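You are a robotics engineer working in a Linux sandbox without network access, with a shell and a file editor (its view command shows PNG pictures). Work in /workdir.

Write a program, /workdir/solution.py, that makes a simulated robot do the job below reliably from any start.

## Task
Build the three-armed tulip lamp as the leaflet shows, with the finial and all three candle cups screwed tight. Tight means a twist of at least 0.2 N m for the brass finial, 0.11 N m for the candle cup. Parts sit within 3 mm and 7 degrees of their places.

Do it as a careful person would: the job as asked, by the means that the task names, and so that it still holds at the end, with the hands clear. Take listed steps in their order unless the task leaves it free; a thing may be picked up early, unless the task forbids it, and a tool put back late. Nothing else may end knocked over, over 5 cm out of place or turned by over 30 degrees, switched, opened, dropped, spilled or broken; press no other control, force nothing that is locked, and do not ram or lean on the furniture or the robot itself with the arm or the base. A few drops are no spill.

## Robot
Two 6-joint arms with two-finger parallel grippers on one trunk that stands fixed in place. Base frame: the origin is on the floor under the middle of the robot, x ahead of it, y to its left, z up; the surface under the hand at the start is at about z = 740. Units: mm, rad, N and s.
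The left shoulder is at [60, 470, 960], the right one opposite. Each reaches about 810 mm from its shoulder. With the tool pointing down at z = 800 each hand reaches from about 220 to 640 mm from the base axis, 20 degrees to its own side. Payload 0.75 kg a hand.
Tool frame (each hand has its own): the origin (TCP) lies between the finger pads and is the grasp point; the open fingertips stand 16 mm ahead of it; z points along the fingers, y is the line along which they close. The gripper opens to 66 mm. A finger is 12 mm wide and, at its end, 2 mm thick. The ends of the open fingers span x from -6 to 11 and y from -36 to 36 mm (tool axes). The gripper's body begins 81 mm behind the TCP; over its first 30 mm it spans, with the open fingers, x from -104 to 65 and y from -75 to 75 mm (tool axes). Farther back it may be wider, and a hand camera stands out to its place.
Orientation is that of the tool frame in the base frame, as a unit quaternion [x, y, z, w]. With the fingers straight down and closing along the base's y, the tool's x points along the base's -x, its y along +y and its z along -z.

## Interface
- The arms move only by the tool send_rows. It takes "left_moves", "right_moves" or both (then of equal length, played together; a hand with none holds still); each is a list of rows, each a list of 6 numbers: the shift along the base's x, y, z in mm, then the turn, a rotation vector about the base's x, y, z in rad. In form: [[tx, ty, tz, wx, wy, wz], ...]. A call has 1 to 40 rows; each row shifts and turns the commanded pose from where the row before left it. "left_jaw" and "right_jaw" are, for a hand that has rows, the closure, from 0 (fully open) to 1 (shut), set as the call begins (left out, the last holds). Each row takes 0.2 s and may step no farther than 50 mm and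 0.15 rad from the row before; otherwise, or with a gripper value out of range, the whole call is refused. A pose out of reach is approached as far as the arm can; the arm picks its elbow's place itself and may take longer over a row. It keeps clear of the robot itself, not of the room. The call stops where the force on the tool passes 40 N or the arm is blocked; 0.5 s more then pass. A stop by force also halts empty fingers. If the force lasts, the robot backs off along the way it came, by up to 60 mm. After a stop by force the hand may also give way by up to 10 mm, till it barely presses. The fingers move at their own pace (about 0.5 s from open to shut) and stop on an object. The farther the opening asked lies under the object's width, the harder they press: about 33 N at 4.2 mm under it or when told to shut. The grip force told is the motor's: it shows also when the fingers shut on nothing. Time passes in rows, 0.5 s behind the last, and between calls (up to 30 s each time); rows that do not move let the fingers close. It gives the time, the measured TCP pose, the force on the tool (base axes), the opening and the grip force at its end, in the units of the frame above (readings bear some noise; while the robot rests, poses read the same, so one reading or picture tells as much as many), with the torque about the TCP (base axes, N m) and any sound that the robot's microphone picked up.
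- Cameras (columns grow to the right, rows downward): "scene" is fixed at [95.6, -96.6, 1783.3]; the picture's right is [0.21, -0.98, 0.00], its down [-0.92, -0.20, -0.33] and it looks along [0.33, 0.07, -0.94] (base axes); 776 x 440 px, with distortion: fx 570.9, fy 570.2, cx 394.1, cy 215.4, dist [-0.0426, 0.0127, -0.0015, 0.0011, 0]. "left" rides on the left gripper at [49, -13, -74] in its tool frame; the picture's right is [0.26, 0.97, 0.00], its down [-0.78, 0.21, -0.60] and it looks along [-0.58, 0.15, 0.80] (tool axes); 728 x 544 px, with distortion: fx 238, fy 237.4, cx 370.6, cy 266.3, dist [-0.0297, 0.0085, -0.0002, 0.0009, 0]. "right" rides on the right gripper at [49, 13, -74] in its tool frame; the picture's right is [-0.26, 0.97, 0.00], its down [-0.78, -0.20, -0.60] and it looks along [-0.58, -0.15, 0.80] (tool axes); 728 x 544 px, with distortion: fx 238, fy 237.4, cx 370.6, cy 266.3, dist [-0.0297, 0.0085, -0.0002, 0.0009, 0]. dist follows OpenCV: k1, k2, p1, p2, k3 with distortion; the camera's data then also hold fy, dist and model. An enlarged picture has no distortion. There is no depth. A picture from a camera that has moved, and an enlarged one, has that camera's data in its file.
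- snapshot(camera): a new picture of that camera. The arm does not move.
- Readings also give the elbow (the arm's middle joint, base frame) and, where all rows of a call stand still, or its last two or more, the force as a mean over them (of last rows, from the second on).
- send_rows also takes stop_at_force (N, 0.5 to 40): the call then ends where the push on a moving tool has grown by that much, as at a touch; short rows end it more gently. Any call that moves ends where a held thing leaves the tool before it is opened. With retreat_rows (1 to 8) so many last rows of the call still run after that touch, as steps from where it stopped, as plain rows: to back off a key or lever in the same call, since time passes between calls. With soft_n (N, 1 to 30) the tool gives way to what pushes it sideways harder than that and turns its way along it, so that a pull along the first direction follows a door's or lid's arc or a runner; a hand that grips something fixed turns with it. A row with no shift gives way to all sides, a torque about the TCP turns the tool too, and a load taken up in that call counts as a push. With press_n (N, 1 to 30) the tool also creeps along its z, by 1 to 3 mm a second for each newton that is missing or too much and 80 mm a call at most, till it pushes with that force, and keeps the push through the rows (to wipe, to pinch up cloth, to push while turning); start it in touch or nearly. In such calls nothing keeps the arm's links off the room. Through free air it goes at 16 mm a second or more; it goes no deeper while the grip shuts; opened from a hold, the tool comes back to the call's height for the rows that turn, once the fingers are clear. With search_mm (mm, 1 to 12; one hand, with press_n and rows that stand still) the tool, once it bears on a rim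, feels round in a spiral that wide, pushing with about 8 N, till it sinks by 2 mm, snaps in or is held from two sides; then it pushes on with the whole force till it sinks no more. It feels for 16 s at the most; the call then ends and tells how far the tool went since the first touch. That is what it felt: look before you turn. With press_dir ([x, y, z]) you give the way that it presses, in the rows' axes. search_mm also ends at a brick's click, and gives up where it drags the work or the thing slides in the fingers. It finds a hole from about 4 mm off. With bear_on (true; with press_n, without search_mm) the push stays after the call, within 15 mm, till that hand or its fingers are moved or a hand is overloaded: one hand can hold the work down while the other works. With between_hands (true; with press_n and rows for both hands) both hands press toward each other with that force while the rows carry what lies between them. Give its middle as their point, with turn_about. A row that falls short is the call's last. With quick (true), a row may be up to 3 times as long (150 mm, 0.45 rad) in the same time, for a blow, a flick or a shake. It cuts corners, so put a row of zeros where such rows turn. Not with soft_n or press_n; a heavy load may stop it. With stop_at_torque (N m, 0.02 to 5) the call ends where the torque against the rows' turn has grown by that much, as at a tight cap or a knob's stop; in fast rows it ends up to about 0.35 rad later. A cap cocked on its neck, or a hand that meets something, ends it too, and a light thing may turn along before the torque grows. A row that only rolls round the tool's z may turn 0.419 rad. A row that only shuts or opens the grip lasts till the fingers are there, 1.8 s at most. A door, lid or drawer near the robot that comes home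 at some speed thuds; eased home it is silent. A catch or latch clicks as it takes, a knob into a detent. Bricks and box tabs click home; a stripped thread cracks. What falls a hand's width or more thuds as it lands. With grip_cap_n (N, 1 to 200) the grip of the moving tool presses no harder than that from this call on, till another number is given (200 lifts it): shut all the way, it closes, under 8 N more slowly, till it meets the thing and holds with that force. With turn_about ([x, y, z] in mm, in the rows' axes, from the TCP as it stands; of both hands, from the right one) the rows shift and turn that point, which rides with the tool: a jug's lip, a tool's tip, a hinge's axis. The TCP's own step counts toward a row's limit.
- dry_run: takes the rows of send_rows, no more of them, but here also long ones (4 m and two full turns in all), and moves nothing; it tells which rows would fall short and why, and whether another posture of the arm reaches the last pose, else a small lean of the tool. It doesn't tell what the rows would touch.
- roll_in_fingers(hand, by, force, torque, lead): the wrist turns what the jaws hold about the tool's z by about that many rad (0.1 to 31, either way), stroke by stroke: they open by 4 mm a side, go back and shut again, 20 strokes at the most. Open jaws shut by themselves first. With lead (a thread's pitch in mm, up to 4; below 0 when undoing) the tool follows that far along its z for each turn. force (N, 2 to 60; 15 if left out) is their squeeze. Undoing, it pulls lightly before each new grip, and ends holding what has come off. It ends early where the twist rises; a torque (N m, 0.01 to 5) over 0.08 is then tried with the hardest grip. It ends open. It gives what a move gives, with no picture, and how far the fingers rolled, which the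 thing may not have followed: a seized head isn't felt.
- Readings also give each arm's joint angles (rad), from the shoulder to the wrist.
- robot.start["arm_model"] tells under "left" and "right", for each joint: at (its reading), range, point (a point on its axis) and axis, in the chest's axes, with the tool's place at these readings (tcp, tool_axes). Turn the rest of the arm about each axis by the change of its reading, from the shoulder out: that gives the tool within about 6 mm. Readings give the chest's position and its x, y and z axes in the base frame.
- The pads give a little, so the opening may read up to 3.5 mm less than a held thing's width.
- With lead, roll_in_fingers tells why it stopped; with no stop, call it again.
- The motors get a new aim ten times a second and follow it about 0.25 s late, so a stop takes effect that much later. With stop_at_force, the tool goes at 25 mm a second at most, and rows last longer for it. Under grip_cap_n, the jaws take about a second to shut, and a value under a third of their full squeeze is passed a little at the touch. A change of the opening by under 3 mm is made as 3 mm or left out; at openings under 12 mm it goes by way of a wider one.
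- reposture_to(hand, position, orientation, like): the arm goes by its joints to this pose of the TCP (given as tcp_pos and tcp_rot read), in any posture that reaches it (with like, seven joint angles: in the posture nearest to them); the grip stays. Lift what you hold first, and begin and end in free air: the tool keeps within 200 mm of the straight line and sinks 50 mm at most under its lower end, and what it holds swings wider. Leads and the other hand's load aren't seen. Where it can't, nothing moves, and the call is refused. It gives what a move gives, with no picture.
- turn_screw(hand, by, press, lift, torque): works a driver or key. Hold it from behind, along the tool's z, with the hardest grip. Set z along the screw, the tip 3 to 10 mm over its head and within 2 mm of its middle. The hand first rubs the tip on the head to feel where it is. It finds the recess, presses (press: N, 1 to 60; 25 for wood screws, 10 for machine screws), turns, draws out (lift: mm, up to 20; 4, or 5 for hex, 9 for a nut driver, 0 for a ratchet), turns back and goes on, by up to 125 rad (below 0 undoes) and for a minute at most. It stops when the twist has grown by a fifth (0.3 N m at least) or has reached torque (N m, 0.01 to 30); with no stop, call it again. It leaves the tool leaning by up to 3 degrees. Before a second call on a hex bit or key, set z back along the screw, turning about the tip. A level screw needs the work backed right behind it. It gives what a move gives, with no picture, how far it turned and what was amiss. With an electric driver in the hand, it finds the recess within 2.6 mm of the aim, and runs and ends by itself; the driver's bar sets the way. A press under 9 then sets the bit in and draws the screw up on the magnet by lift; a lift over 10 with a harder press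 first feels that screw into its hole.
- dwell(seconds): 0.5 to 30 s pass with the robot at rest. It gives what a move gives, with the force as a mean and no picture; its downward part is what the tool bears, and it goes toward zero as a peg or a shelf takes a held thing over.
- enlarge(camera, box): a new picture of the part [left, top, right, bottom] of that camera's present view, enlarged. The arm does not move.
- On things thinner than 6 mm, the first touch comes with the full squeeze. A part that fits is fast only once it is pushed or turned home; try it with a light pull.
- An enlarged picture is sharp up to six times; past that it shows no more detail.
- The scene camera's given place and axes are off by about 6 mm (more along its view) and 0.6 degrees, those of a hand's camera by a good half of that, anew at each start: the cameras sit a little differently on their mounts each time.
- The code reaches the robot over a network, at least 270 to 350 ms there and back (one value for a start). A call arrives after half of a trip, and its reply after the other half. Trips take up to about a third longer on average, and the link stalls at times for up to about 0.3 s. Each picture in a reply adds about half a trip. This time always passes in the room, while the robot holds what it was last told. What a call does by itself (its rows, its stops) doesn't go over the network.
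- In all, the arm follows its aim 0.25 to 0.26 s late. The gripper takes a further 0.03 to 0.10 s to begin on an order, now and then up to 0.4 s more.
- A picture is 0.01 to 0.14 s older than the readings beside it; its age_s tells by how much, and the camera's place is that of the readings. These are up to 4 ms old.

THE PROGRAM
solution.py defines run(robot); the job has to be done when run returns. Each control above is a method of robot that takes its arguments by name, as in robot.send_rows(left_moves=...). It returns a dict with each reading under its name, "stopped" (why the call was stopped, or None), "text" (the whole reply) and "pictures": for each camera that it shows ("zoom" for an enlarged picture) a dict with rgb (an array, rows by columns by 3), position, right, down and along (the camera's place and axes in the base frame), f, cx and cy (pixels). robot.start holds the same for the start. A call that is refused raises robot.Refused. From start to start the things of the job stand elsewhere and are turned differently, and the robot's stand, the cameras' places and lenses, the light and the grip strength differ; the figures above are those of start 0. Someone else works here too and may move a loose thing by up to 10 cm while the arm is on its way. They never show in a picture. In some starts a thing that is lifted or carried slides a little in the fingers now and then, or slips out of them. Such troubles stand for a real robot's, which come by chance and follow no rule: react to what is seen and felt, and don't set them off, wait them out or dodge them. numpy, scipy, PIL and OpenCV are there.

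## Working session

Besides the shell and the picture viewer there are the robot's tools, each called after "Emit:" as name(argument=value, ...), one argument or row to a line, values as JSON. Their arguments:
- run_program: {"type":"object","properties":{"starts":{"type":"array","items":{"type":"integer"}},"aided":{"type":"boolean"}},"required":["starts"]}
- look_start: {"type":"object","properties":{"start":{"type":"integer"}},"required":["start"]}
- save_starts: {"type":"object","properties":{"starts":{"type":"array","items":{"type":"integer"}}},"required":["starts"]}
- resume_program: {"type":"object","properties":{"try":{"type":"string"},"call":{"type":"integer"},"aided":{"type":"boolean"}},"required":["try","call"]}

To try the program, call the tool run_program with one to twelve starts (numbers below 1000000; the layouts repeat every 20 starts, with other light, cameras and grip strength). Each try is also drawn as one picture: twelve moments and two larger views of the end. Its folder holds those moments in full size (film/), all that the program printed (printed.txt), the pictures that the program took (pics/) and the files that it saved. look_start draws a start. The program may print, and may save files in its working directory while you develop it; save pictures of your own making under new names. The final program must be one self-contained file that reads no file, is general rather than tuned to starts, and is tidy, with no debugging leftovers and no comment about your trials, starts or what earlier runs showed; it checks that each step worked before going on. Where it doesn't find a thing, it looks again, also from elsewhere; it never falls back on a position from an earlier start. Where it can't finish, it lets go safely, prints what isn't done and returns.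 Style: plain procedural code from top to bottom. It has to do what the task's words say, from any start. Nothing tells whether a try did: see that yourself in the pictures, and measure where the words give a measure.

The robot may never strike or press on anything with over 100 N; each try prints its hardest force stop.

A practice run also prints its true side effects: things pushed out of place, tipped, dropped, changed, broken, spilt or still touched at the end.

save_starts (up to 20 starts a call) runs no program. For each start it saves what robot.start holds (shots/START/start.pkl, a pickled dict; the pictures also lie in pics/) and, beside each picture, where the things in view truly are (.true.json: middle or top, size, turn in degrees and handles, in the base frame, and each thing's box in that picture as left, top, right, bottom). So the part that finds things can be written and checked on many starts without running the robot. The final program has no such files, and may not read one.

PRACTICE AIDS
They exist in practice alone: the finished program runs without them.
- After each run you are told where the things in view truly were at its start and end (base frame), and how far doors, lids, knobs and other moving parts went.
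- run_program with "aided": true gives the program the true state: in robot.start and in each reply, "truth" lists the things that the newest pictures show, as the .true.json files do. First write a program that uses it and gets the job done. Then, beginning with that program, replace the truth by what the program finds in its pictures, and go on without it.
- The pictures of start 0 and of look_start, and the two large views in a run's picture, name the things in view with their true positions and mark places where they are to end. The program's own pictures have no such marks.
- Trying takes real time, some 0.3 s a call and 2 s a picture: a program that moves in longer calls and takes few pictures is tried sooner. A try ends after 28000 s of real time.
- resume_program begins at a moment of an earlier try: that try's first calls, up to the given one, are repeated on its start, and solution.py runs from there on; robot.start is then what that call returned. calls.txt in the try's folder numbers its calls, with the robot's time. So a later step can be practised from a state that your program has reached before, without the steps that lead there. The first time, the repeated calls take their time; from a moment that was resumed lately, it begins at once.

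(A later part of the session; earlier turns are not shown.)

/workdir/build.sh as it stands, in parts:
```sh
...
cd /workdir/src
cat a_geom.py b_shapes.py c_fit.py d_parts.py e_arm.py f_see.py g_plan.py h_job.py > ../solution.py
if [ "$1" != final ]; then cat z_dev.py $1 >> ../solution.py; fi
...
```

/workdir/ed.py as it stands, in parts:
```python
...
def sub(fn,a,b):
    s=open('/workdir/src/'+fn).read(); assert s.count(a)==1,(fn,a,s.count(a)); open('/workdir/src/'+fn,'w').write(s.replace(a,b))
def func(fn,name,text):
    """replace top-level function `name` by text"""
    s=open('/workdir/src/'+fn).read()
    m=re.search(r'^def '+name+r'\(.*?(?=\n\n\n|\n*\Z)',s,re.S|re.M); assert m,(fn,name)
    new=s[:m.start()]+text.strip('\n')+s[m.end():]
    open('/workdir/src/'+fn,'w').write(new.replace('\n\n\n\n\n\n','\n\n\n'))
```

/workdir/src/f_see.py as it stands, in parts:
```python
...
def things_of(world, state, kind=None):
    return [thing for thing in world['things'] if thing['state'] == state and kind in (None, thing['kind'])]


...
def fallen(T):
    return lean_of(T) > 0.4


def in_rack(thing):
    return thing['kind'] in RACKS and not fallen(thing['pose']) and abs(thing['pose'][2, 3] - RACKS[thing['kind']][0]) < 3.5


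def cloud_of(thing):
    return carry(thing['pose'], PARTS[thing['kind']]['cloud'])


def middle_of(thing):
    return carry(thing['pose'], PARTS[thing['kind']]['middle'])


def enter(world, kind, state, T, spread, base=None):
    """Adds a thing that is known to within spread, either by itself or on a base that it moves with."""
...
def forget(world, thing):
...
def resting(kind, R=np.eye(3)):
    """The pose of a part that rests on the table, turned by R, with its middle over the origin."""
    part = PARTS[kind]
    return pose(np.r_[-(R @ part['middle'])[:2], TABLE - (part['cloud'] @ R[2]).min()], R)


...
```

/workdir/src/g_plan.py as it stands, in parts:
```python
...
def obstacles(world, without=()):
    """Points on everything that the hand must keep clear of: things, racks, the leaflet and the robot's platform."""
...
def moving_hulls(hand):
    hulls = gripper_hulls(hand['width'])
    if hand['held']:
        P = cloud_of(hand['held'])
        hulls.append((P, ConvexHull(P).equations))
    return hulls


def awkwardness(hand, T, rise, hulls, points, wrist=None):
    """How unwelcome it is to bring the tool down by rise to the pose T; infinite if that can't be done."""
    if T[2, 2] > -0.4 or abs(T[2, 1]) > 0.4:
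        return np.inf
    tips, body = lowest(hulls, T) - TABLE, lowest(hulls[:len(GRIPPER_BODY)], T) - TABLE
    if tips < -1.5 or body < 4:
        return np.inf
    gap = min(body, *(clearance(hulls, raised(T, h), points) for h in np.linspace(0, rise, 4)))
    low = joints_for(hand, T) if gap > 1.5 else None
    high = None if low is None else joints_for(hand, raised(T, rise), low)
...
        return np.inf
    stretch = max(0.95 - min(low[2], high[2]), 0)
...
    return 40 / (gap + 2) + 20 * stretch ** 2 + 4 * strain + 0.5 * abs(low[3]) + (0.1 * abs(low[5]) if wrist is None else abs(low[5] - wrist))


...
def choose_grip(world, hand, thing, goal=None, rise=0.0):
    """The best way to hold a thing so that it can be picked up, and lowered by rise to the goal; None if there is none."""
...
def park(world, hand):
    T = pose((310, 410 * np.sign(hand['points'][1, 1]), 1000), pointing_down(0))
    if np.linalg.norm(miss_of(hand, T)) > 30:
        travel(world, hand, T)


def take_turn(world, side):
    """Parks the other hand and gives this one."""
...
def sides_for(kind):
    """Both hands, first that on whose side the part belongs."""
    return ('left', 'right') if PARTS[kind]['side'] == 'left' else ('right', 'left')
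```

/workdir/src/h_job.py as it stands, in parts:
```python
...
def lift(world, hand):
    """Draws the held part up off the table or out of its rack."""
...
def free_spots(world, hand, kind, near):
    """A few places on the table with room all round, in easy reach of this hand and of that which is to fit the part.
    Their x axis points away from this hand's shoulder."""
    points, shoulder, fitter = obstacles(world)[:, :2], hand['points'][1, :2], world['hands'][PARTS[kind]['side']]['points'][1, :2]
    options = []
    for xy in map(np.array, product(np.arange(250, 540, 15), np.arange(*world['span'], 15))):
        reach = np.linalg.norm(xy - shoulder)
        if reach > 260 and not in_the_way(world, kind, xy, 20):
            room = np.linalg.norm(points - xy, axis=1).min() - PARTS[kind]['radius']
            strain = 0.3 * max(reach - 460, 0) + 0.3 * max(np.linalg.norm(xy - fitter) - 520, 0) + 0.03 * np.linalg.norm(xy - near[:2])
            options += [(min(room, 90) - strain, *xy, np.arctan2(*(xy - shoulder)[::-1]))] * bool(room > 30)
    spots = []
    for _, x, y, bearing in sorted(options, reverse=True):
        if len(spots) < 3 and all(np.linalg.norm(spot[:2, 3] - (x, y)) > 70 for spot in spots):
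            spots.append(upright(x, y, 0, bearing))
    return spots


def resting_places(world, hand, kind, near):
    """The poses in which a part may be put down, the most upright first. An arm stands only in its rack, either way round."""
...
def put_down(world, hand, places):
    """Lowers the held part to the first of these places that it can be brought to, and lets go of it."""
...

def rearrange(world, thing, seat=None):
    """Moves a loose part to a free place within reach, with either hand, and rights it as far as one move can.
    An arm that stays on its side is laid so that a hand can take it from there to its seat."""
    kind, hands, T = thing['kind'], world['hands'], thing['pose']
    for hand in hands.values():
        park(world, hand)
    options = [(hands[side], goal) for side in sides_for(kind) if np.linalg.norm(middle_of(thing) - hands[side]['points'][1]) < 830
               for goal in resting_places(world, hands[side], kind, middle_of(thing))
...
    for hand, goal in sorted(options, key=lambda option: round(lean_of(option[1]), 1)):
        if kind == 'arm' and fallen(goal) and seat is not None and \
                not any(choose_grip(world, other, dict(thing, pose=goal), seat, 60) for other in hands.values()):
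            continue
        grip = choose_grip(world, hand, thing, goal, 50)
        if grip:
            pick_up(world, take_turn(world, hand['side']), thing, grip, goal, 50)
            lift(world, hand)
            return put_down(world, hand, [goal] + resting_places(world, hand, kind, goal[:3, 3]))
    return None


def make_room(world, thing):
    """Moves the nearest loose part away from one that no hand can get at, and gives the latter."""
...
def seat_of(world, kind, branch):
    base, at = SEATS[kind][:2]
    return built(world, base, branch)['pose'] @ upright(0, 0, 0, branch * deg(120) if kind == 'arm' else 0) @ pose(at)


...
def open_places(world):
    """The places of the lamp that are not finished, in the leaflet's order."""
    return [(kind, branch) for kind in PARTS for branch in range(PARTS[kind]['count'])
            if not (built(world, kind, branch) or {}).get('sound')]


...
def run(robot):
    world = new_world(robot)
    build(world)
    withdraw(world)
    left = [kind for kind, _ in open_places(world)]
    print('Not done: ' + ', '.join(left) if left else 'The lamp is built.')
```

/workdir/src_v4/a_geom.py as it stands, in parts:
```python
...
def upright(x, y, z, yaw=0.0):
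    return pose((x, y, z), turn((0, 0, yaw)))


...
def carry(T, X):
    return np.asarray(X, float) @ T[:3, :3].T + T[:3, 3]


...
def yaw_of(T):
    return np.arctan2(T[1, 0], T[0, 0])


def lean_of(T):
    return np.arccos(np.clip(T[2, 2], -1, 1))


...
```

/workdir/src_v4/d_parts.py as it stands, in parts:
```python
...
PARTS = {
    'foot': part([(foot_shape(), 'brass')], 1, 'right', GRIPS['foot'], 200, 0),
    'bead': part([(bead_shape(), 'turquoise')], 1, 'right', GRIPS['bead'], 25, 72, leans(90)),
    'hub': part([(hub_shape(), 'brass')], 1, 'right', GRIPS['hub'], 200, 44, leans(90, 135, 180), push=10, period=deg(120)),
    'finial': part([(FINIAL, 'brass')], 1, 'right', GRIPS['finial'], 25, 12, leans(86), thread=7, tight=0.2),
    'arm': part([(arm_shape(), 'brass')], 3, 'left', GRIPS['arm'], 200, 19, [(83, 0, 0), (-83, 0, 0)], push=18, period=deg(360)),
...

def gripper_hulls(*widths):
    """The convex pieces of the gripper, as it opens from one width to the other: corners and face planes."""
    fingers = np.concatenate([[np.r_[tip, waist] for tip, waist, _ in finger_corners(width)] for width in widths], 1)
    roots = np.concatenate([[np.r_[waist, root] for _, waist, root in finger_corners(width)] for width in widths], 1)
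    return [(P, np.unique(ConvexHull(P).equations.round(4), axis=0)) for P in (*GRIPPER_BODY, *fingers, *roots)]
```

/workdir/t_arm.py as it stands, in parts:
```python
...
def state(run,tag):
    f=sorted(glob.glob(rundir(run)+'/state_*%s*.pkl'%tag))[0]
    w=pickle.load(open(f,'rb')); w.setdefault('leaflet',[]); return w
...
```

Emit:
resume_program(
  try="027_start19",
  call=508,
  aided=true,
)

```text
start 19: the program ran to its end; ended at 3615 s after 521 calls; force stops 0; side effects: laleh arm0 on the floor; picture: runs/028_start19/film.png
truly, at the start (base frame, mm): lamp foot middle [394.0, -140.0, 806.0], turned -69.0 degrees; turquoise bead middle [324.0, -330.0, 754.0], turned -99.0 degrees; lamp hub middle [232.0, -415.0, 756.0], turned -88.0 degrees; lamp arm middle [260.0, 115.0, 782.0], turned -90.0 degrees; drip pan middle [443.0, 13.0, 746.0], turned -53.0 degrees; short candle middle [530.0, 190.0, 780.0], turned -90.0 degrees; tulip shade middle [594.0, -235.0, 790.0], turned -100.0 degrees; lamp arm middle [315.0, 115.0, 782.0], turned -90.0 degrees; drip pan middle [471.0, 142.0, 746.0], turned -106.0 degrees; short candle middle [530.0, 130.0, 780.0], turned -90.0 degrees; tulip shade middle [475.0, -405.0, 790.0], turned -63.0 degrees; lamp arm middle [370.0, 115.0, 782.0], turned -90.0 degrees; drip pan middle [447.0, 262.0, 746.0], turned -64.0 degrees; short candle middle [530.0, 70.0, 780.0], turned -90.0 degrees; tulip shade middle [557.0, -547.0, 790.0], turned -98.0 degrees; brass finial middle [342.0, -432.0, 764.0], turned -75.0 degrees
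truly, at the end (base frame, mm): lamp foot middle [270.0, -38.0, 806.0], turned -62.0 degrees; turquoise bead middle [269.0, -38.0, 814.0], turned -73.0 degrees; lamp hub middle [276.0, -36.0, 844.0], turned -79.0 degrees; drip pan middle [308.0, 265.0, 746.0], turned 96.0 degrees; short candle middle [530.0, 190.0, 780.0], turned -90.0 degrees; tulip shade middle [594.0, -235.0, 790.0], turned -100.0 degrees; lamp arm middle [251.0, -93.0, 854.0], turned -109.0 degrees; drip pan middle [471.0, 142.0, 746.0], turned -106.0 degrees; short candle middle [530.0, 130.0, 780.0], turned -90.0 degrees; tulip shade middle [475.0, -405.0, 790.0], turned -63.0 degrees; lamp arm middle [376.0, -62.0, 747.0], turned 107.0 degrees; drip pan middle [447.0, 262.0, 746.0], turned -64.0 degrees; short candle middle [530.0, 70.0, 780.0], turned -90.0 degrees; tulip shade middle [557.0, -547.0, 790.0], turned -98.0 degrees; brass finial middle [270.0, -38.0, 884.0], turned 87.0 degrees; candle cup middle [420.0, -322.0, 759.0], turned -120.0 degrees
there is no way to take the arm; looking again
there is no way to take the arm; looking again
there is no way to take the arm; looking again
there is no way to take the arm; looking again
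there is no way to take the arm; looking again
there is no way to take the arm; looking again
there is no way to take the arm; looking again
missing {'arm': 1} t 3615.2 calls 1029 cpu 956
```

```bash
cd /workdir && head -22 src/a_geom.py && cat > t_prof.py <<'EOF'
from t_arm import *
import cProfile,pstats,time
w=state((27,19),'0796_recover')
permitted=lambda h,T: True
import rp
rp.permitted=lambda h,T:True
rp.set_jaw=lambda h,w,s=0: h.update(width=w)
for t in things_of(w,'loose'):
    if t['kind'] in ('arm','candle','cup'):
        for lie in (0,1):
            th=t if not lie or t['kind']=='arm' else dict(t,pose=upright(400,330,0,1.0)@resting(t['kind'],PARTS[t['kind']]['falls'][0]))
            h=w['hands']['left']; t0=time.time()
            g=choose_grip(w,h,th,upright(330,280,0,0)@resting(t['kind']),50); print(t['kind'],lie,g and g['cost'],'%.2f'%(time.time()-t0))
a=things_of(w,'loose','arm')[0]
cProfile.run("for k in range(5): choose_grip(w,w['hands']['right'],a,seat_of(w,'arm',0),50)",'/tmp/p')
pstats.Stats('/tmp/p').sort_stats('cumtime').print_stats(12)
EOF
python3 t_prof.py | cut -c1-150
```

```text
from itertools import product

import cv2
import numpy as np
from scipy import ndimage
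from scipy.interpolate import CubicSpline
from scipy.spatial import ConvexHull
from scipy.spatial.transform import Rotation

UP = np.array([0.0, 0.0, 1.0])
TABLE = 740.0
TABLE_COLOUR = np.array([104.0, 130.0, 112.0])
deg = np.radians


# ---------------------------------------------------------------- poses

def turn(v):
    """Rotation matrix of a rotation vector."""
    return cv2.Rodrigues(np.asarray(v, float))[0]


candle 0 0.0 0.79
candle 1 25.0 1.86
candle 0 0.0 1.46
candle 1 25.0 1.97
candle 0 1.7453292519943295 1.88
candle 1 25.0 1.97
cup 0 None 3.80
cup 1 2.6179938779914944 0.42
cup 0 None 3.84
cup 1 2.6179938779914944 0.41
cup 0 None 3.62
cup 1 2.6179938779914944 0.41
arm 0 None 0.24
arm 1 None 0.22
Tue Dec 29 08:31:03 2026    /tmp/p

         1203717 function calls in 1.670 seconds

   Ordered by: cumulative time
   List reduced from 185 to 12 due to restriction <12>

   ncalls  tottime  percall  cumtime  percall filename:lineno(function)
        1    0.000    0.000    1.670    1.670 {built-in method builtins.exec}
        1    0.000    0.000    1.670    1.670 <string>:1(<module>)
        5    0.018    0.004    1.669    0.334 <string>:1247(choose_grip)
     1155    0.453    0.000    1.284    0.001 <string>:597(gripper_hulls)
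      780    0.119    0.000    0.297    0.000 <string>:1192(clearance)
    60485    0.181    0.000    0.181    0.000 {method 'reduce' of 'numpy.ufunc' objects}
      425    0.001    0.000    0.116    0.000 <string>:1215(awkwardness)
     3140    0.078    0.000    0.109    0.000 <string>:581(finger_corners)
```

```bash
cd /workdir && python3 - <<'EOF'
from ed import *
sub('a_geom.py', "from itertools import product\n", "from functools import lru_cache\nfrom itertools import product\n")
sub('d_parts.py', "def gripper_hulls(*widths):", "@lru_cache\ndef gripper_hulls(*widths):")
sub('g_plan.py', """    hulls = gripper_hulls(hand['width'])
    if hand['held']:
        P = cloud_of(hand['held'])
        hulls.append((P, ConvexHull(P).equations))
    return hulls""", """    held = [cloud_of(hand['held'])] if hand['held'] else []
    return gripper_hulls(hand['width']) + [(P, ConvexHull(P).equations) for P in held]""")
sub('g_plan.py', "    if T[2, 2] > -0.4 or abs(T[2, 1]) > 0.4:\n", "    if T[2, 2] > -0.4 or abs(T[2, 1]) > 0.4 or np.linalg.norm(carry(T, (0, 0, -200)) - hand['points'][1]) > 625:\n")
func('h_job.py', 'rearrange', '''
def rearrange(world, thing, seat=None):
    """Moves a loose part to a free place within reach, with either hand, and rights it as far as one move can; None if
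    that can't be done. An arm that stays on its side is laid so that it can be taken to its seat, or else by the other hand."""
    kind, hands, T = thing['kind'], world['hands'], thing['pose']
    for hand in hands.values():
        park(world, hand)
    options = [(hands[side], goal) for side in sides_for(kind) if np.linalg.norm(middle_of(thing) - hands[side]['points'][1]) < 830
               for goal in resting_places(world, hands[side], kind, middle_of(thing))
               if lean_of(goal) < 0.4 + fallen(T) * max(lean_of(T), 1.5) and (kind != 'arm' or goal[2, 1] * T[2, 1] > -0.5)]
    options.sort(key=lambda option: round(lean_of(option[1]), 1))
    for aim, (hand, goal) in product([seat, None] if kind == 'arm' else [None], options):
        takers = [other for other in hands.values() if aim is not None or other is not hand]
        if kind == 'arm' and fallen(goal) and not any(choose_grip(world, other, dict(thing, pose=goal), aim, 60) for other in takers):
            continue
        grip = choose_grip(world, hand, thing, goal, 50)
        if grip:
            pick_up(world, take_turn(world, hand['side']), thing, grip, goal, 50)
            lift(world, hand)
            return put_down(world, hand, [goal] + resting_places(world, hand, kind, goal[:3, 3]))
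    return None
''')
sub('h_job.py', """            strain = 0.3 * max(reach - 460, 0) + 0.3 * max(np.linalg.norm(xy - fitter) - 520, 0) + 0.03 * np.linalg.norm(xy - near[:2])
            options += [(min(room, 90) - strain, *xy, np.arctan2(*(xy - shoulder)[::-1]))] * bool(room > 30)""",
"""            far = np.linalg.norm(xy - fitter)
            strain = 0.3 * max(reach - 460, 0) + max(0.3 * (far - 520), far - 590, 0) + 0.03 * np.linalg.norm(xy - near[:2])
            options += [(min(room, 90) - strain, *xy, np.arctan2(*(xy - shoulder)[::-1]))] * bool(room > 15)""")
sub('h_job.py', "if len(spots) < 3 and", "if len(spots) < 4 and")
EOF
cat > t_re.py <<'EOF'
from t_arm import *
import rp,time
rp.permitted=lambda h,T:True
rp.set_jaw=lambda h,w,s=0: h.update(width=w)
rp.park=lambda w,h:None
class Done(Exception): pass
def pick_up(w,hand,thing,grip,goal,rise): raise Done(hand,grip,goal)
rp.pick_up=pick_up
def plan(w,thing,seat,out):
    for step in range(4):
        for side in sides_for(thing['kind']) if thing['kind']=='arm' or not fallen(thing['pose']) else ():
            if choose_grip(w,w['hands'][side],thing,seat,PARTS[thing['kind']]['entry']+25): out.append('seat:'+side); return True
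        try: rearrange(w,thing,seat); out.append('NONE'); return False
        except Done as d:
            hand,grip,goal=d.args; thing['pose']=goal; out.append('%s->%s/%.0f'%(hand['side'][0],middle_of(thing)[:2].round(),np.degrees(lean_of(goal))))
    return False
if __name__=='__main__':
  import sys
  kind,tag=sys.argv[1:3]; rng=np.random.default_rng(int(sys.argv[3])); ok=0; n=0
  for run in [(26,3),(26,19),(26,18),(26,13)]:
    for k in range(int(sys.argv[4])):
        w=state(run,tag)
        t=things_of(w,'loose',kind)[0]
        if in_rack(t): t['state']='rack'
        else: forget(w,t)
        b=[b for kk,b in open_places(w) if kk==kind]; b=b[rng.integers(len(b))]
        start=middle_of(t)[:2]; end=seat_of(w,kind,b)[:2,3]
        while True:
            xy=start+rng.random()*(end-start)+rng.normal(0,60,2)
            T=upright(*xy,0,rng.random()*6.28)@resting(kind,PARTS[kind]['falls'][rng.integers(len(PARTS[kind]['falls']))])
            P=carry(T,PARTS[kind]['cloud']); O=obstacles(w); O=O[O[:,2]<790]
            if xy[0]>200 and np.linalg.norm(P[::5,None]-O[None],axis=2).min()>4 and np.linalg.norm(xy-w['site'][:2])>75: break
        th=enter(w,kind,'loose',T,np.zeros(6)); out=[]; t0=time.time()
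        r=plan(w,th,seat_of(w,kind,b),out); ok+=r; n+=1
        print(run[1],xy.round(),'yaw %.0f lean %.0f'%(np.degrees(np.arctan2(T[1,2],T[0,2])),np.degrees(lean_of(T))),'seat %.0f'%np.degrees(yaw_of(seat_of(w,kind,b))),r,*out,'%.0fs'%(time.time()-t0))
  print(ok,n)
EOF
./build.sh; (timeout 500 python3 t_re.py arm done_finial 0 5 > /tmp/a.txt &  timeout 500 python3 t_re.py candle done_cup2 0 4 > /tmp/b.txt; wait; cat /tmp/a.txt /tmp/b.txt)
```

```text
2260 solution.py
3 [454.  59.] yaw 113 lean 90 seat -144 True l->[385. 309.]/0 seat:left 3s
3 [318. 103.] yaw 16 lean 90 seat 172 True l->[385. 309.]/0 seat:left 4s
3 [325. 120.] yaw -42 lean 90 seat 172 True l->[385. 309.]/0 seat:left 3s
3 [374. -49.] yaw 140 lean 90 seat -144 False NONE 9s
19 [397. 202.] yaw 34 lean 90 seat 161 True l->[280. 263.]/0 seat:left 5s
19 [451.  59.] yaw -98 lean 90 seat -153 True l->[430. 263.]/90 l->[295. 263.]/0 seat:left 7s
19 [ 319. -169.] yaw -126 lean 90 seat -153 False NONE 8s
19 [429.  45.] yaw -161 lean 90 seat -154 True l->[430. 263.]/90 l->[295. 263.]/0 seat:left 8sTraceback (most recent call last):
  File "/workdir/t_re.py", line 27, in <module>
    start=middle_of(t)[:2]; end=seat_of(w,kind,b)[:2,3]
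                                ~~~~~~~^^^^^^^^^^
  File "<string>", line 1669, in seat_of
TypeError: 'NoneType' object is not subscriptable
```

```bash
cd /workdir && sed -i "s/%tag))\[0\]/%tag))[-1]/" t_arm.py && (timeout 200 python3 -u t_re.py arm done_finial 0 5 > /tmp/a.txt 2>&1 &  timeout 200 python3 -u t_re.py candle done_cup 0 5 > /tmp/b.txt 2>&1; wait; cat /tmp/a.txt /tmp/b.txt)
```

```text
3 [305. 111.] yaw 23 lean 83 seat -108 False NONE 20s
3 [232. 114.] yaw -162 lean 83 seat 132 False NONE 20s
3 [348. 120.] yaw 143 lean 83 seat 132 False NONE 18s
3 [385. -94.] yaw -154 lean 83 seat 12 False r->[385.  54.]/83 r->[415. -66.]/83 l->[385.  69.]/83 l->[415. -36.]/83 62s
3 [279.  84.] yaw 172 lean 83 seat 132 False l->[385.  69.]/83 l->[415. -21.]/83 l->[385.  84.]/83 l->[430. -21.]/83 49s
19 [378.  21.] yaw -167 lean 83 seat 131 False NONE 18s
3 [454.  59.] yaw 113 lean 90 seat -144 True l->[385. 309.]/0 seat:left 3s
3 [318. 103.] yaw 16 lean 90 seat 172 True l->[385. 309.]/0 seat:left 4s
3 [325. 120.] yaw -42 lean 90 seat 172 True l->[385. 309.]/0 seat:left 3s
3 [374. -49.] yaw 140 lean 90 seat -144 False NONE 9s
3 [366. 158.] yaw 34 lean 90 seat -173 True l->[385. 309.]/0 seat:left 4s
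19 [451.  59.] yaw -98 lean 90 seat -153 True l->[430. 263.]/90 l->[295. 263.]/0 seat:left 7s
19 [ 319. -169.] yaw -126 lean 90 seat -153 False NONE 8s
19 [429.  45.] yaw -161 lean 90 seat -154 True l->[430. 263.]/90 l->[295. 263.]/0 seat:left 8s
19 [573. 125.] yaw -73 lean 90 seat -154 False NONE 2s
19 [410. 162.] yaw -49 lean 90 seat -154 False NONE 5s
18 [390.  26.] yaw 163 lean 90 seat -94 False NONE 8s
18 [283.  43.] yaw -1 lean 90 seat -64 False NONE 11s
18 [ 213. -167.] yaw 109 lean 90 seat -94 False NONE 9s
18 [ 255. -173.] yaw -21 lean 90 seat -94 True r->[475.  20.]/0 seat:left 6s
18 [554. -13.] yaw -170 lean 90 seat -64 True r->[460.  35.]/0 seat:left 6s
13 [416.  -0.] yaw 4 lean 90 seat -67 True l->[445. 218.]/90 l->[355. 218.]/0 seat:left 9s
13 [484.   2.] yaw -135 lean 90 seat -67 True l->[445. 218.]/90 l->[355. 218.]/0 seat:left 7s
13 [500.  10.] yaw 111 lean 90 seat -67 True l->[445. 218.]/0 seat:left 4s
13 [461. 141.] yaw 45 lean 90 seat -141 True l->[430. 218.]/90 l->[340. 218.]/0 seat:left 7s
13 [483. 133.] yaw 55 lean 90 seat -157 True l->[445. 218.]/0 seat:left 3s
13 20
```

```bash
cd /workdir && ls && wc -l src/*.py && cat build.sh && cat t_re.py
```

```text
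build.sh
ctx.sh
dev.py
e1.py
e2.py
e_tmp.py
ed.py
ev.sh
lag.py
mkres.py
models.py
pics
reg.py
rp.py
runs
s2.py
sf.py
shots
show_layouts.py
solution.py
src
src_v1
src_v2
src_v3
src_v4
start0
t1.py
t10.py
t11.py
t12.py
t2.py
t20.py
t21.py
t22.py
t23.py
t24.py
t25.py
t26.py
t3.py
t4.py
t5.py
t6.py
t7.py
t8.py
t9.py
t_arm.py
t_hub.py
t_leaf.py
t_leaf2.py
t_leaf3.py
t_prof.py
t_re.py
tools.py
tq.py
v
wq.py
   107 src/a_geom.py
   161 src/b_shapes.py
   101 src/base0.py
   197 src/c_fit.py
   157 src/c_fit_old.py
   138 src/d_parts.py
   233 src/e_arm.py
    22 src/exp1.py
    14 src/exp2.py
    25 src/exp3.py
    23 src/exp4.py
    68 src/exp5.py
    58 src/exp6.py
    12 src/exp7.py
   339 src/f_see.py
   195 src/g_plan.py
   753 src/h_job.py
    21 src/logwrap.py
    29 src/resume_state.py
    47 src/x1.py
    52 src/x2.py
    22 src/x3.py
     2 src/x4.py
    49 src/x5.py
    21 src/x6.py
    26 src/x7.py
   137 src/z_dev.py
  3009 total
#!/bin/bash
# usage: build.sh [final]
cd /workdir/src
cat a_geom.py b_shapes.py c_fit.py d_parts.py e_arm.py f_see.py g_plan.py h_job.py > ../solution.py
if [ "$1" != final ]; then cat z_dev.py $1 >> ../solution.py; fi
cd .. && python3 -c "import solution" && rm -rf __pycache__ && wc -l solution.py
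from t_arm import *
import rp,time
rp.permitted=lambda h,T:True
rp.set_jaw=lambda h,w,s=0: h.update(width=w)
rp.park=lambda w,h:None
class Done(Exception): pass
def pick_up(w,hand,thing,grip,goal,rise): raise Done(hand,grip,goal)
rp.pick_up=pick_up
def plan(w,thing,seat,out):
    for step in range(4):
        for side in sides_for(thing['kind']) if thing['kind']=='arm' or not fallen(thing['pose']) else ():
            if choose_grip(w,w['hands'][side],thing,seat,PARTS[thing['kind']]['entry']+25): out.append('seat:'+side); return True
        try: rearrange(w,thing,seat); out.append('NONE'); return False
        except Done as d:
            hand,grip,goal=d.args; thing['pose']=goal; out.append('%s->%s/%.0f'%(hand['side'][0],middle_of(thing)[:2].round(),np.degrees(lean_of(goal))))
    return False
if __name__=='__main__':
  import sys
  kind,tag=sys.argv[1:3]; rng=np.random.default_rng(int(sys.argv[3])); ok=0; n=0
  for run in [(26,3),(26,19),(26,18),(26,13)]:
    for k in range(int(sys.argv[4])):
        w=state(run,tag)
        t=things_of(w,'loose',kind)[0]
        if in_rack(t): t['state']='rack'
        else: forget(w,t)
        b=[b for kk,b in open_places(w) if kk==kind]; b=b[rng.integers(len(b))]
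        start=middle_of(t)[:2]; end=seat_of(w,kind,b)[:2,3]
        while True:
            xy=start+rng.random()*(end-start)+rng.normal(0,60,2)
            T=upright(*xy,0,rng.random()*6.28)@resting(kind,PARTS[kind]['falls'][rng.integers(len(PARTS[kind]['falls']))])
            P=carry(T,PARTS[kind]['cloud']); O=obstacles(w); O=O[O[:,2]<790]
            if xy[0]>200 and np.linalg.norm(P[::5,None]-O[None],axis=2).min()>4 and np.linalg.norm(xy-w['site'][:2])>75: break
        th=enter(w,kind,'loose',T,np.zeros(6)); out=[]; t0=time.time()
        r=plan(w,th,seat_of(w,kind,b),out); ok+=r; n+=1
        print(run[1],xy.round(),'yaw %.0f lean %.0f'%(np.degrees(np.arctan2(T[1,2],T[0,2])),np.degrees(lean_of(T))),'seat %.0f'%np.degrees(yaw_of(seat_of(w,kind,b))),r,*out,'%.0fs'%(time.time()-t0))
  print(ok,n)
```

```bash
cd /workdir && cat src/g_plan.py
```

```text
# ---------------------------------------------------------------- planning moves

def box_cloud(lo, hi, gap):
    axes = [np.linspace(a, b, int((b - a) / gap) + 2) for a, b in zip(lo, hi)]
    return np.stack(np.meshgrid(*axes), -1).reshape(-1, 3)


def obstacles(world, without=()):
    """Points on everything that the hand must keep clear of: things, racks, the leaflet and the robot's platform."""
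    clouds = [cloud_of(thing) for thing in standing(world) if not any(thing['slot'] == other['slot'] for other in without)]
    clouds += [carry(T, box_cloud(P.min(0), P.max(0), 9)) for P, T in racks(world)]
    (_, y0, _), (x1, y1, z1) = PLATFORM
    clouds += [box_cloud((x1 - 90, y0, z1), (x1, y1, z1), 12), box_cloud((x1, y0, TABLE), (x1, y1, z1), 12)]
    return np.vstack(clouds + world['leaflet'])


def clearance(hulls, T, points):
    """The gap between the gripper at the pose T and the nearest of the points, up to 40 mm."""
    X, gap = carry(inv(T), points), 40.0
    X = X[np.linalg.norm(X, axis=1) < 260]
    for P, planes in hulls:
        near = X[((X > P.min(0) - gap) & (X < P.max(0) + gap)).all(1)]
        if len(near):
            gap = min(gap, (near @ planes[:, :3].T + planes[:, 3]).max(1).min())
    return gap


def lowest(hulls, T):
    return min(carry(T, P)[:, 2].min() for P, _ in hulls)


def moving_hulls(hand):
    held = [cloud_of(hand['held'])] if hand['held'] else []
    return gripper_hulls(hand['width']) + [(P, ConvexHull(P).equations) for P in held]


def awkwardness(hand, T, rise, hulls, points, wrist=None):
    """How unwelcome it is to bring the tool down by rise to the pose T; infinite if that can't be done."""
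    if T[2, 2] > -0.4 or abs(T[2, 1]) > 0.4 or np.linalg.norm(carry(T, (0, 0, -200)) - hand['points'][1]) > 625:
        return np.inf
    tips, body = lowest(hulls, T) - TABLE, lowest(hulls[:len(GRIPPER_BODY)], T) - TABLE
    if tips < -1.5 or body < 4:
        return np.inf
    gap = min(body, *(clearance(hulls, raised(T, h), points) for h in np.linspace(0, rise, 4)))
    low = joints_for(hand, T) if gap > 1.5 else None
    high = None if low is None else joints_for(hand, raised(T, rise), low)
    if high is None or max(abs(low[5]), abs(high[5])) > hand['limits'][5, 1] - 0.1:
        return np.inf
    stretch = max(0.95 - min(low[2], high[2]), 0)
    strain = max(abs(low[5]) - 2.5, 8 * (abs(low[5]) - 2.76), 0) + max(low[4] - 2.0, 0) + max(0.7 - high[4], 0) + max(1.2 - tips, 0)
    return 40 / (gap + 2) + 20 * stretch ** 2 + 4 * strain + 0.5 * abs(low[3]) + (0.1 * abs(low[5]) if wrist is None else abs(low[5] - wrist))


def opening(grip):
    return min(66.0, grip['width'] + 12)


def spins(kind):
    """The turns about its axis that leave a part as it was."""
    return [upright(0, 0, 0, spin) for spin in np.arange(0, 2 * np.pi - 0.01, PARTS[kind]['period'] or deg(15))]


def gets_round(thing, grip, T):
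    """Whether the open fingers pass a thing on their way down to the pose T."""
    hulls = gripper_hulls(opening(grip))
    return all(clearance(hulls, raised(T, height), cloud_of(thing)) > 1.5 for height in (8, 16, 24, 32))


def choose_grip(world, hand, thing, goal=None, rise=0.0):
    """The best way to hold a thing so that it can be picked up, and lowered by rise to the goal; None if there is none."""
    kind, points, best = thing['kind'], obstacles(world, [thing]), (np.inf, None)
    if abs(hand['width'] - opening(PARTS[kind]['grips'][0])) > 3:
        set_jaw(hand, opening(PARTS[kind]['grips'][0]))
    for way in PARTS[kind]['grips']:
        if way['cost'] + 1.5 > best[0]:
            break
        if clearance(gripper_hulls(way['width'] + 3.5), way['pose'], PARTS[kind]['cloud']) < 0:
            continue
        hulls, poses = gripper_hulls(way['width'], opening(way)), [spin @ way['pose'] for spin in spins(kind)]
        costs = np.array([way['cost'] + awkwardness(hand, thing['pose'] @ G, 60, hulls, points) for G in poses])
        if goal is not None and costs.min() < best[0]:
            costs += min(awkwardness(hand, goal @ G, rise, hulls, points) for G in poses)
        for k in np.argsort(costs)[:6]:
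            T = thing['pose'] @ poses[k]
            if costs[k] < best[0] and gets_round(thing, way, T) and permitted(hand, pose((-3, 0, 0)) @ T):
                best = costs[k], dict(way, pose=poses[k])
    return best[1]


def best_spin(world, hand, goal, rise, wrist=None):
    """The turn about its axis in which the held part is best lowered to the goal; None if it can't be."""
    points, hulls = obstacles(world), gripper_hulls(hand['grip']['width'], opening(hand['grip']))
    options = [(awkwardness(hand, goal @ spin @ inv(hand['held']['pose']), rise, hulls, points, wrist), spin)
               for spin in spins(hand['held']['kind'])]
    cost, spin = min(options, key=lambda option: option[0])
    return spin if np.isfinite(cost) else None


def within_reach(hand, T, near):
    """The pose T and its joints, drawn toward the shoulder as far as needed to reach it; T and None if that fails."""
    outward = unit((T[:3, 3] - hand['points'][1]) * (1, 1, 0))
    for shift, spin in product((0, -6, -15, 15, -30, 30, -50, 50, -80, -120), (0, 0.25, -0.25)):
        at = pose(shift * outward) @ T @ upright(0, 0, 0, spin)
        q = joints_for(hand, at, near)
        if q is not None:
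            return at, q
    return T, None


def travel(world, hand, T):
    """Takes the tool to the pose T: up, across and down, as low as is clear of everything."""
    start, end = tool_pose(hand), joints_for(hand, T)
    if end is None:
        raise Trouble(f"the {hand['side']} hand can't reach {T[:3, 3].round()}")
    points, hulls = obstacles(world), moving_hulls(hand)
    wanted = min(14, clearance(hulls, start, points) - 1, clearance(hulls, T, points) - 1)
    level = max(start[2, 3], T[2, 3])
    if np.linalg.norm(T[:3, 3] - start[:3, 3]) > 90:
        level = max(level, *(TABLE + 115 + at[2, 3] - lowest(hulls, at) for at in (start, T)))
    best, pace = (-np.inf, None), 18.0 if hand['held'] else 25.0
    for z in np.arange(level, max(level + 1, 1130), 18):
        up, over = within_reach(hand, raised(start, z - start[2, 3]), hand['q']), within_reach(hand, raised(T, z - T[2, 3]), end)
        if up[1] is None or over[1] is None:
            continue
        path = [hand['q']]
        for at, q in (up, over, (T, end)):
            if abs(q - path[-1]).max() > 0.003:
                path += straight(hand, path[-1], at, q, pace)
        gap = min(clearance(hulls, tool_pose(hand, q), points) for q in path + [(a + b) / 2 for a, b in zip(path, path[1:])])
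        best = max(best, (gap, path[1:] or [end]), key=lambda option: option[0])
        if gap >= wanted:
            break
    if best[0] < min(wanted, 3):
        raise Trouble(f"the {hand['side']} hand finds no clear way to {T[:3, 3].round()}")
    follow(hand, best[1])


def vantage(world, hand, T, targets):
    """A pose near T, and no lower, from which the camera sees the targets well."""
    points, hulls = obstacles(world), moving_hulls(hand)
    ahead, aside = unit(-T[:3, 0] * (1, 1, 0)), unit(T[:3, 1] * (1, 1, 0))
    options = []
    for rise in (0, 20, 45):
        for shift in (0 * ahead, 20 * ahead, 40 * ahead, 60 * ahead, 25 * aside, -25 * aside):
            at = pose(shift + rise * UP) @ T
            if clearance(hulls, at, points) > 5 and joints_for(hand, at) is not None:
                seen = np.mean([visible(world, hand, hand['lens'], thing, at) for thing in targets])
                options.append((seen - 0.004 * np.linalg.norm(shift) - 0.004 * rise, at))
    best = (at for _, at in sorted(options, key=lambda option: -option[0]) if at[0, 3] > 270 or permitted(hand, at))
    return next(best, within_reach(hand, T, None)[0])


def viewpoint(world, hand, thing, marks=()):
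    """A pose anywhere over a thing from which the camera sees it, and these marks, well."""
    points, hulls = obstacles(world), moving_hulls(hand)
    top = np.r_[middle_of(thing)[:2], cloud_of(thing)[:, 2].max()]
    poses = [pose(top + rise * UP, pointing_down(yaw, tilt)) for rise in (45, 90, 150) for yaw in deg(np.arange(0, 360, 30)) for tilt in deg([0, 20])]
    options = sorted([(awkwardness(hand, T, 20, hulls, points) + 0.02 * (T[2, 3] - top[2]), T) for T in poses], key=lambda option: option[0])
    options = [(cost - 8 * np.mean([visible(world, hand, hand['lens'], other, T) for other in (thing, thing, *marks)]), T)
               for cost, T in options[:10] if np.isfinite(cost)]
    for _, T in sorted(options, key=lambda option: option[0]):
        if T[0, 3] > 270 or permitted(hand, T):
            return T
    raise Trouble(f"the {hand['side']} hand can't get a look at the {thing['kind']}")


def back_off(world, hand):
    """Draws the hand straight up till it is clear of everything."""
    T, hulls, points = tool_pose(hand), moving_hulls(hand), obstacles(world)
    clear = (rise for rise in range(0, 130, 15) if clearance(hulls, raised(T, rise), points) > 12 and lowest(hulls, T) + rise > TABLE + 60)
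    rise = next(clear, 130)
    if rise:
        move(hand, within_reach(hand, raised(T, rise), hand['q'])[0], 8, free=False)


def park(world, hand):
    T = pose((310, 410 * np.sign(hand['points'][1, 1]), 1000), pointing_down(0))
    if np.linalg.norm(miss_of(hand, T)) > 30:
        travel(world, hand, T)


def take_turn(world, side):
    """Parks the other hand and gives this one."""
    for hand in world['hands'].values():
        if hand['side'] != side:
            park(world, hand)
    world['turn'] = side
    return world['hands'][side]


def sides_for(kind):
    """Both hands, first that on whose side the part belongs."""
    return ('left', 'right') if PARTS[kind]['side'] == 'left' else ('right', 'left')
```

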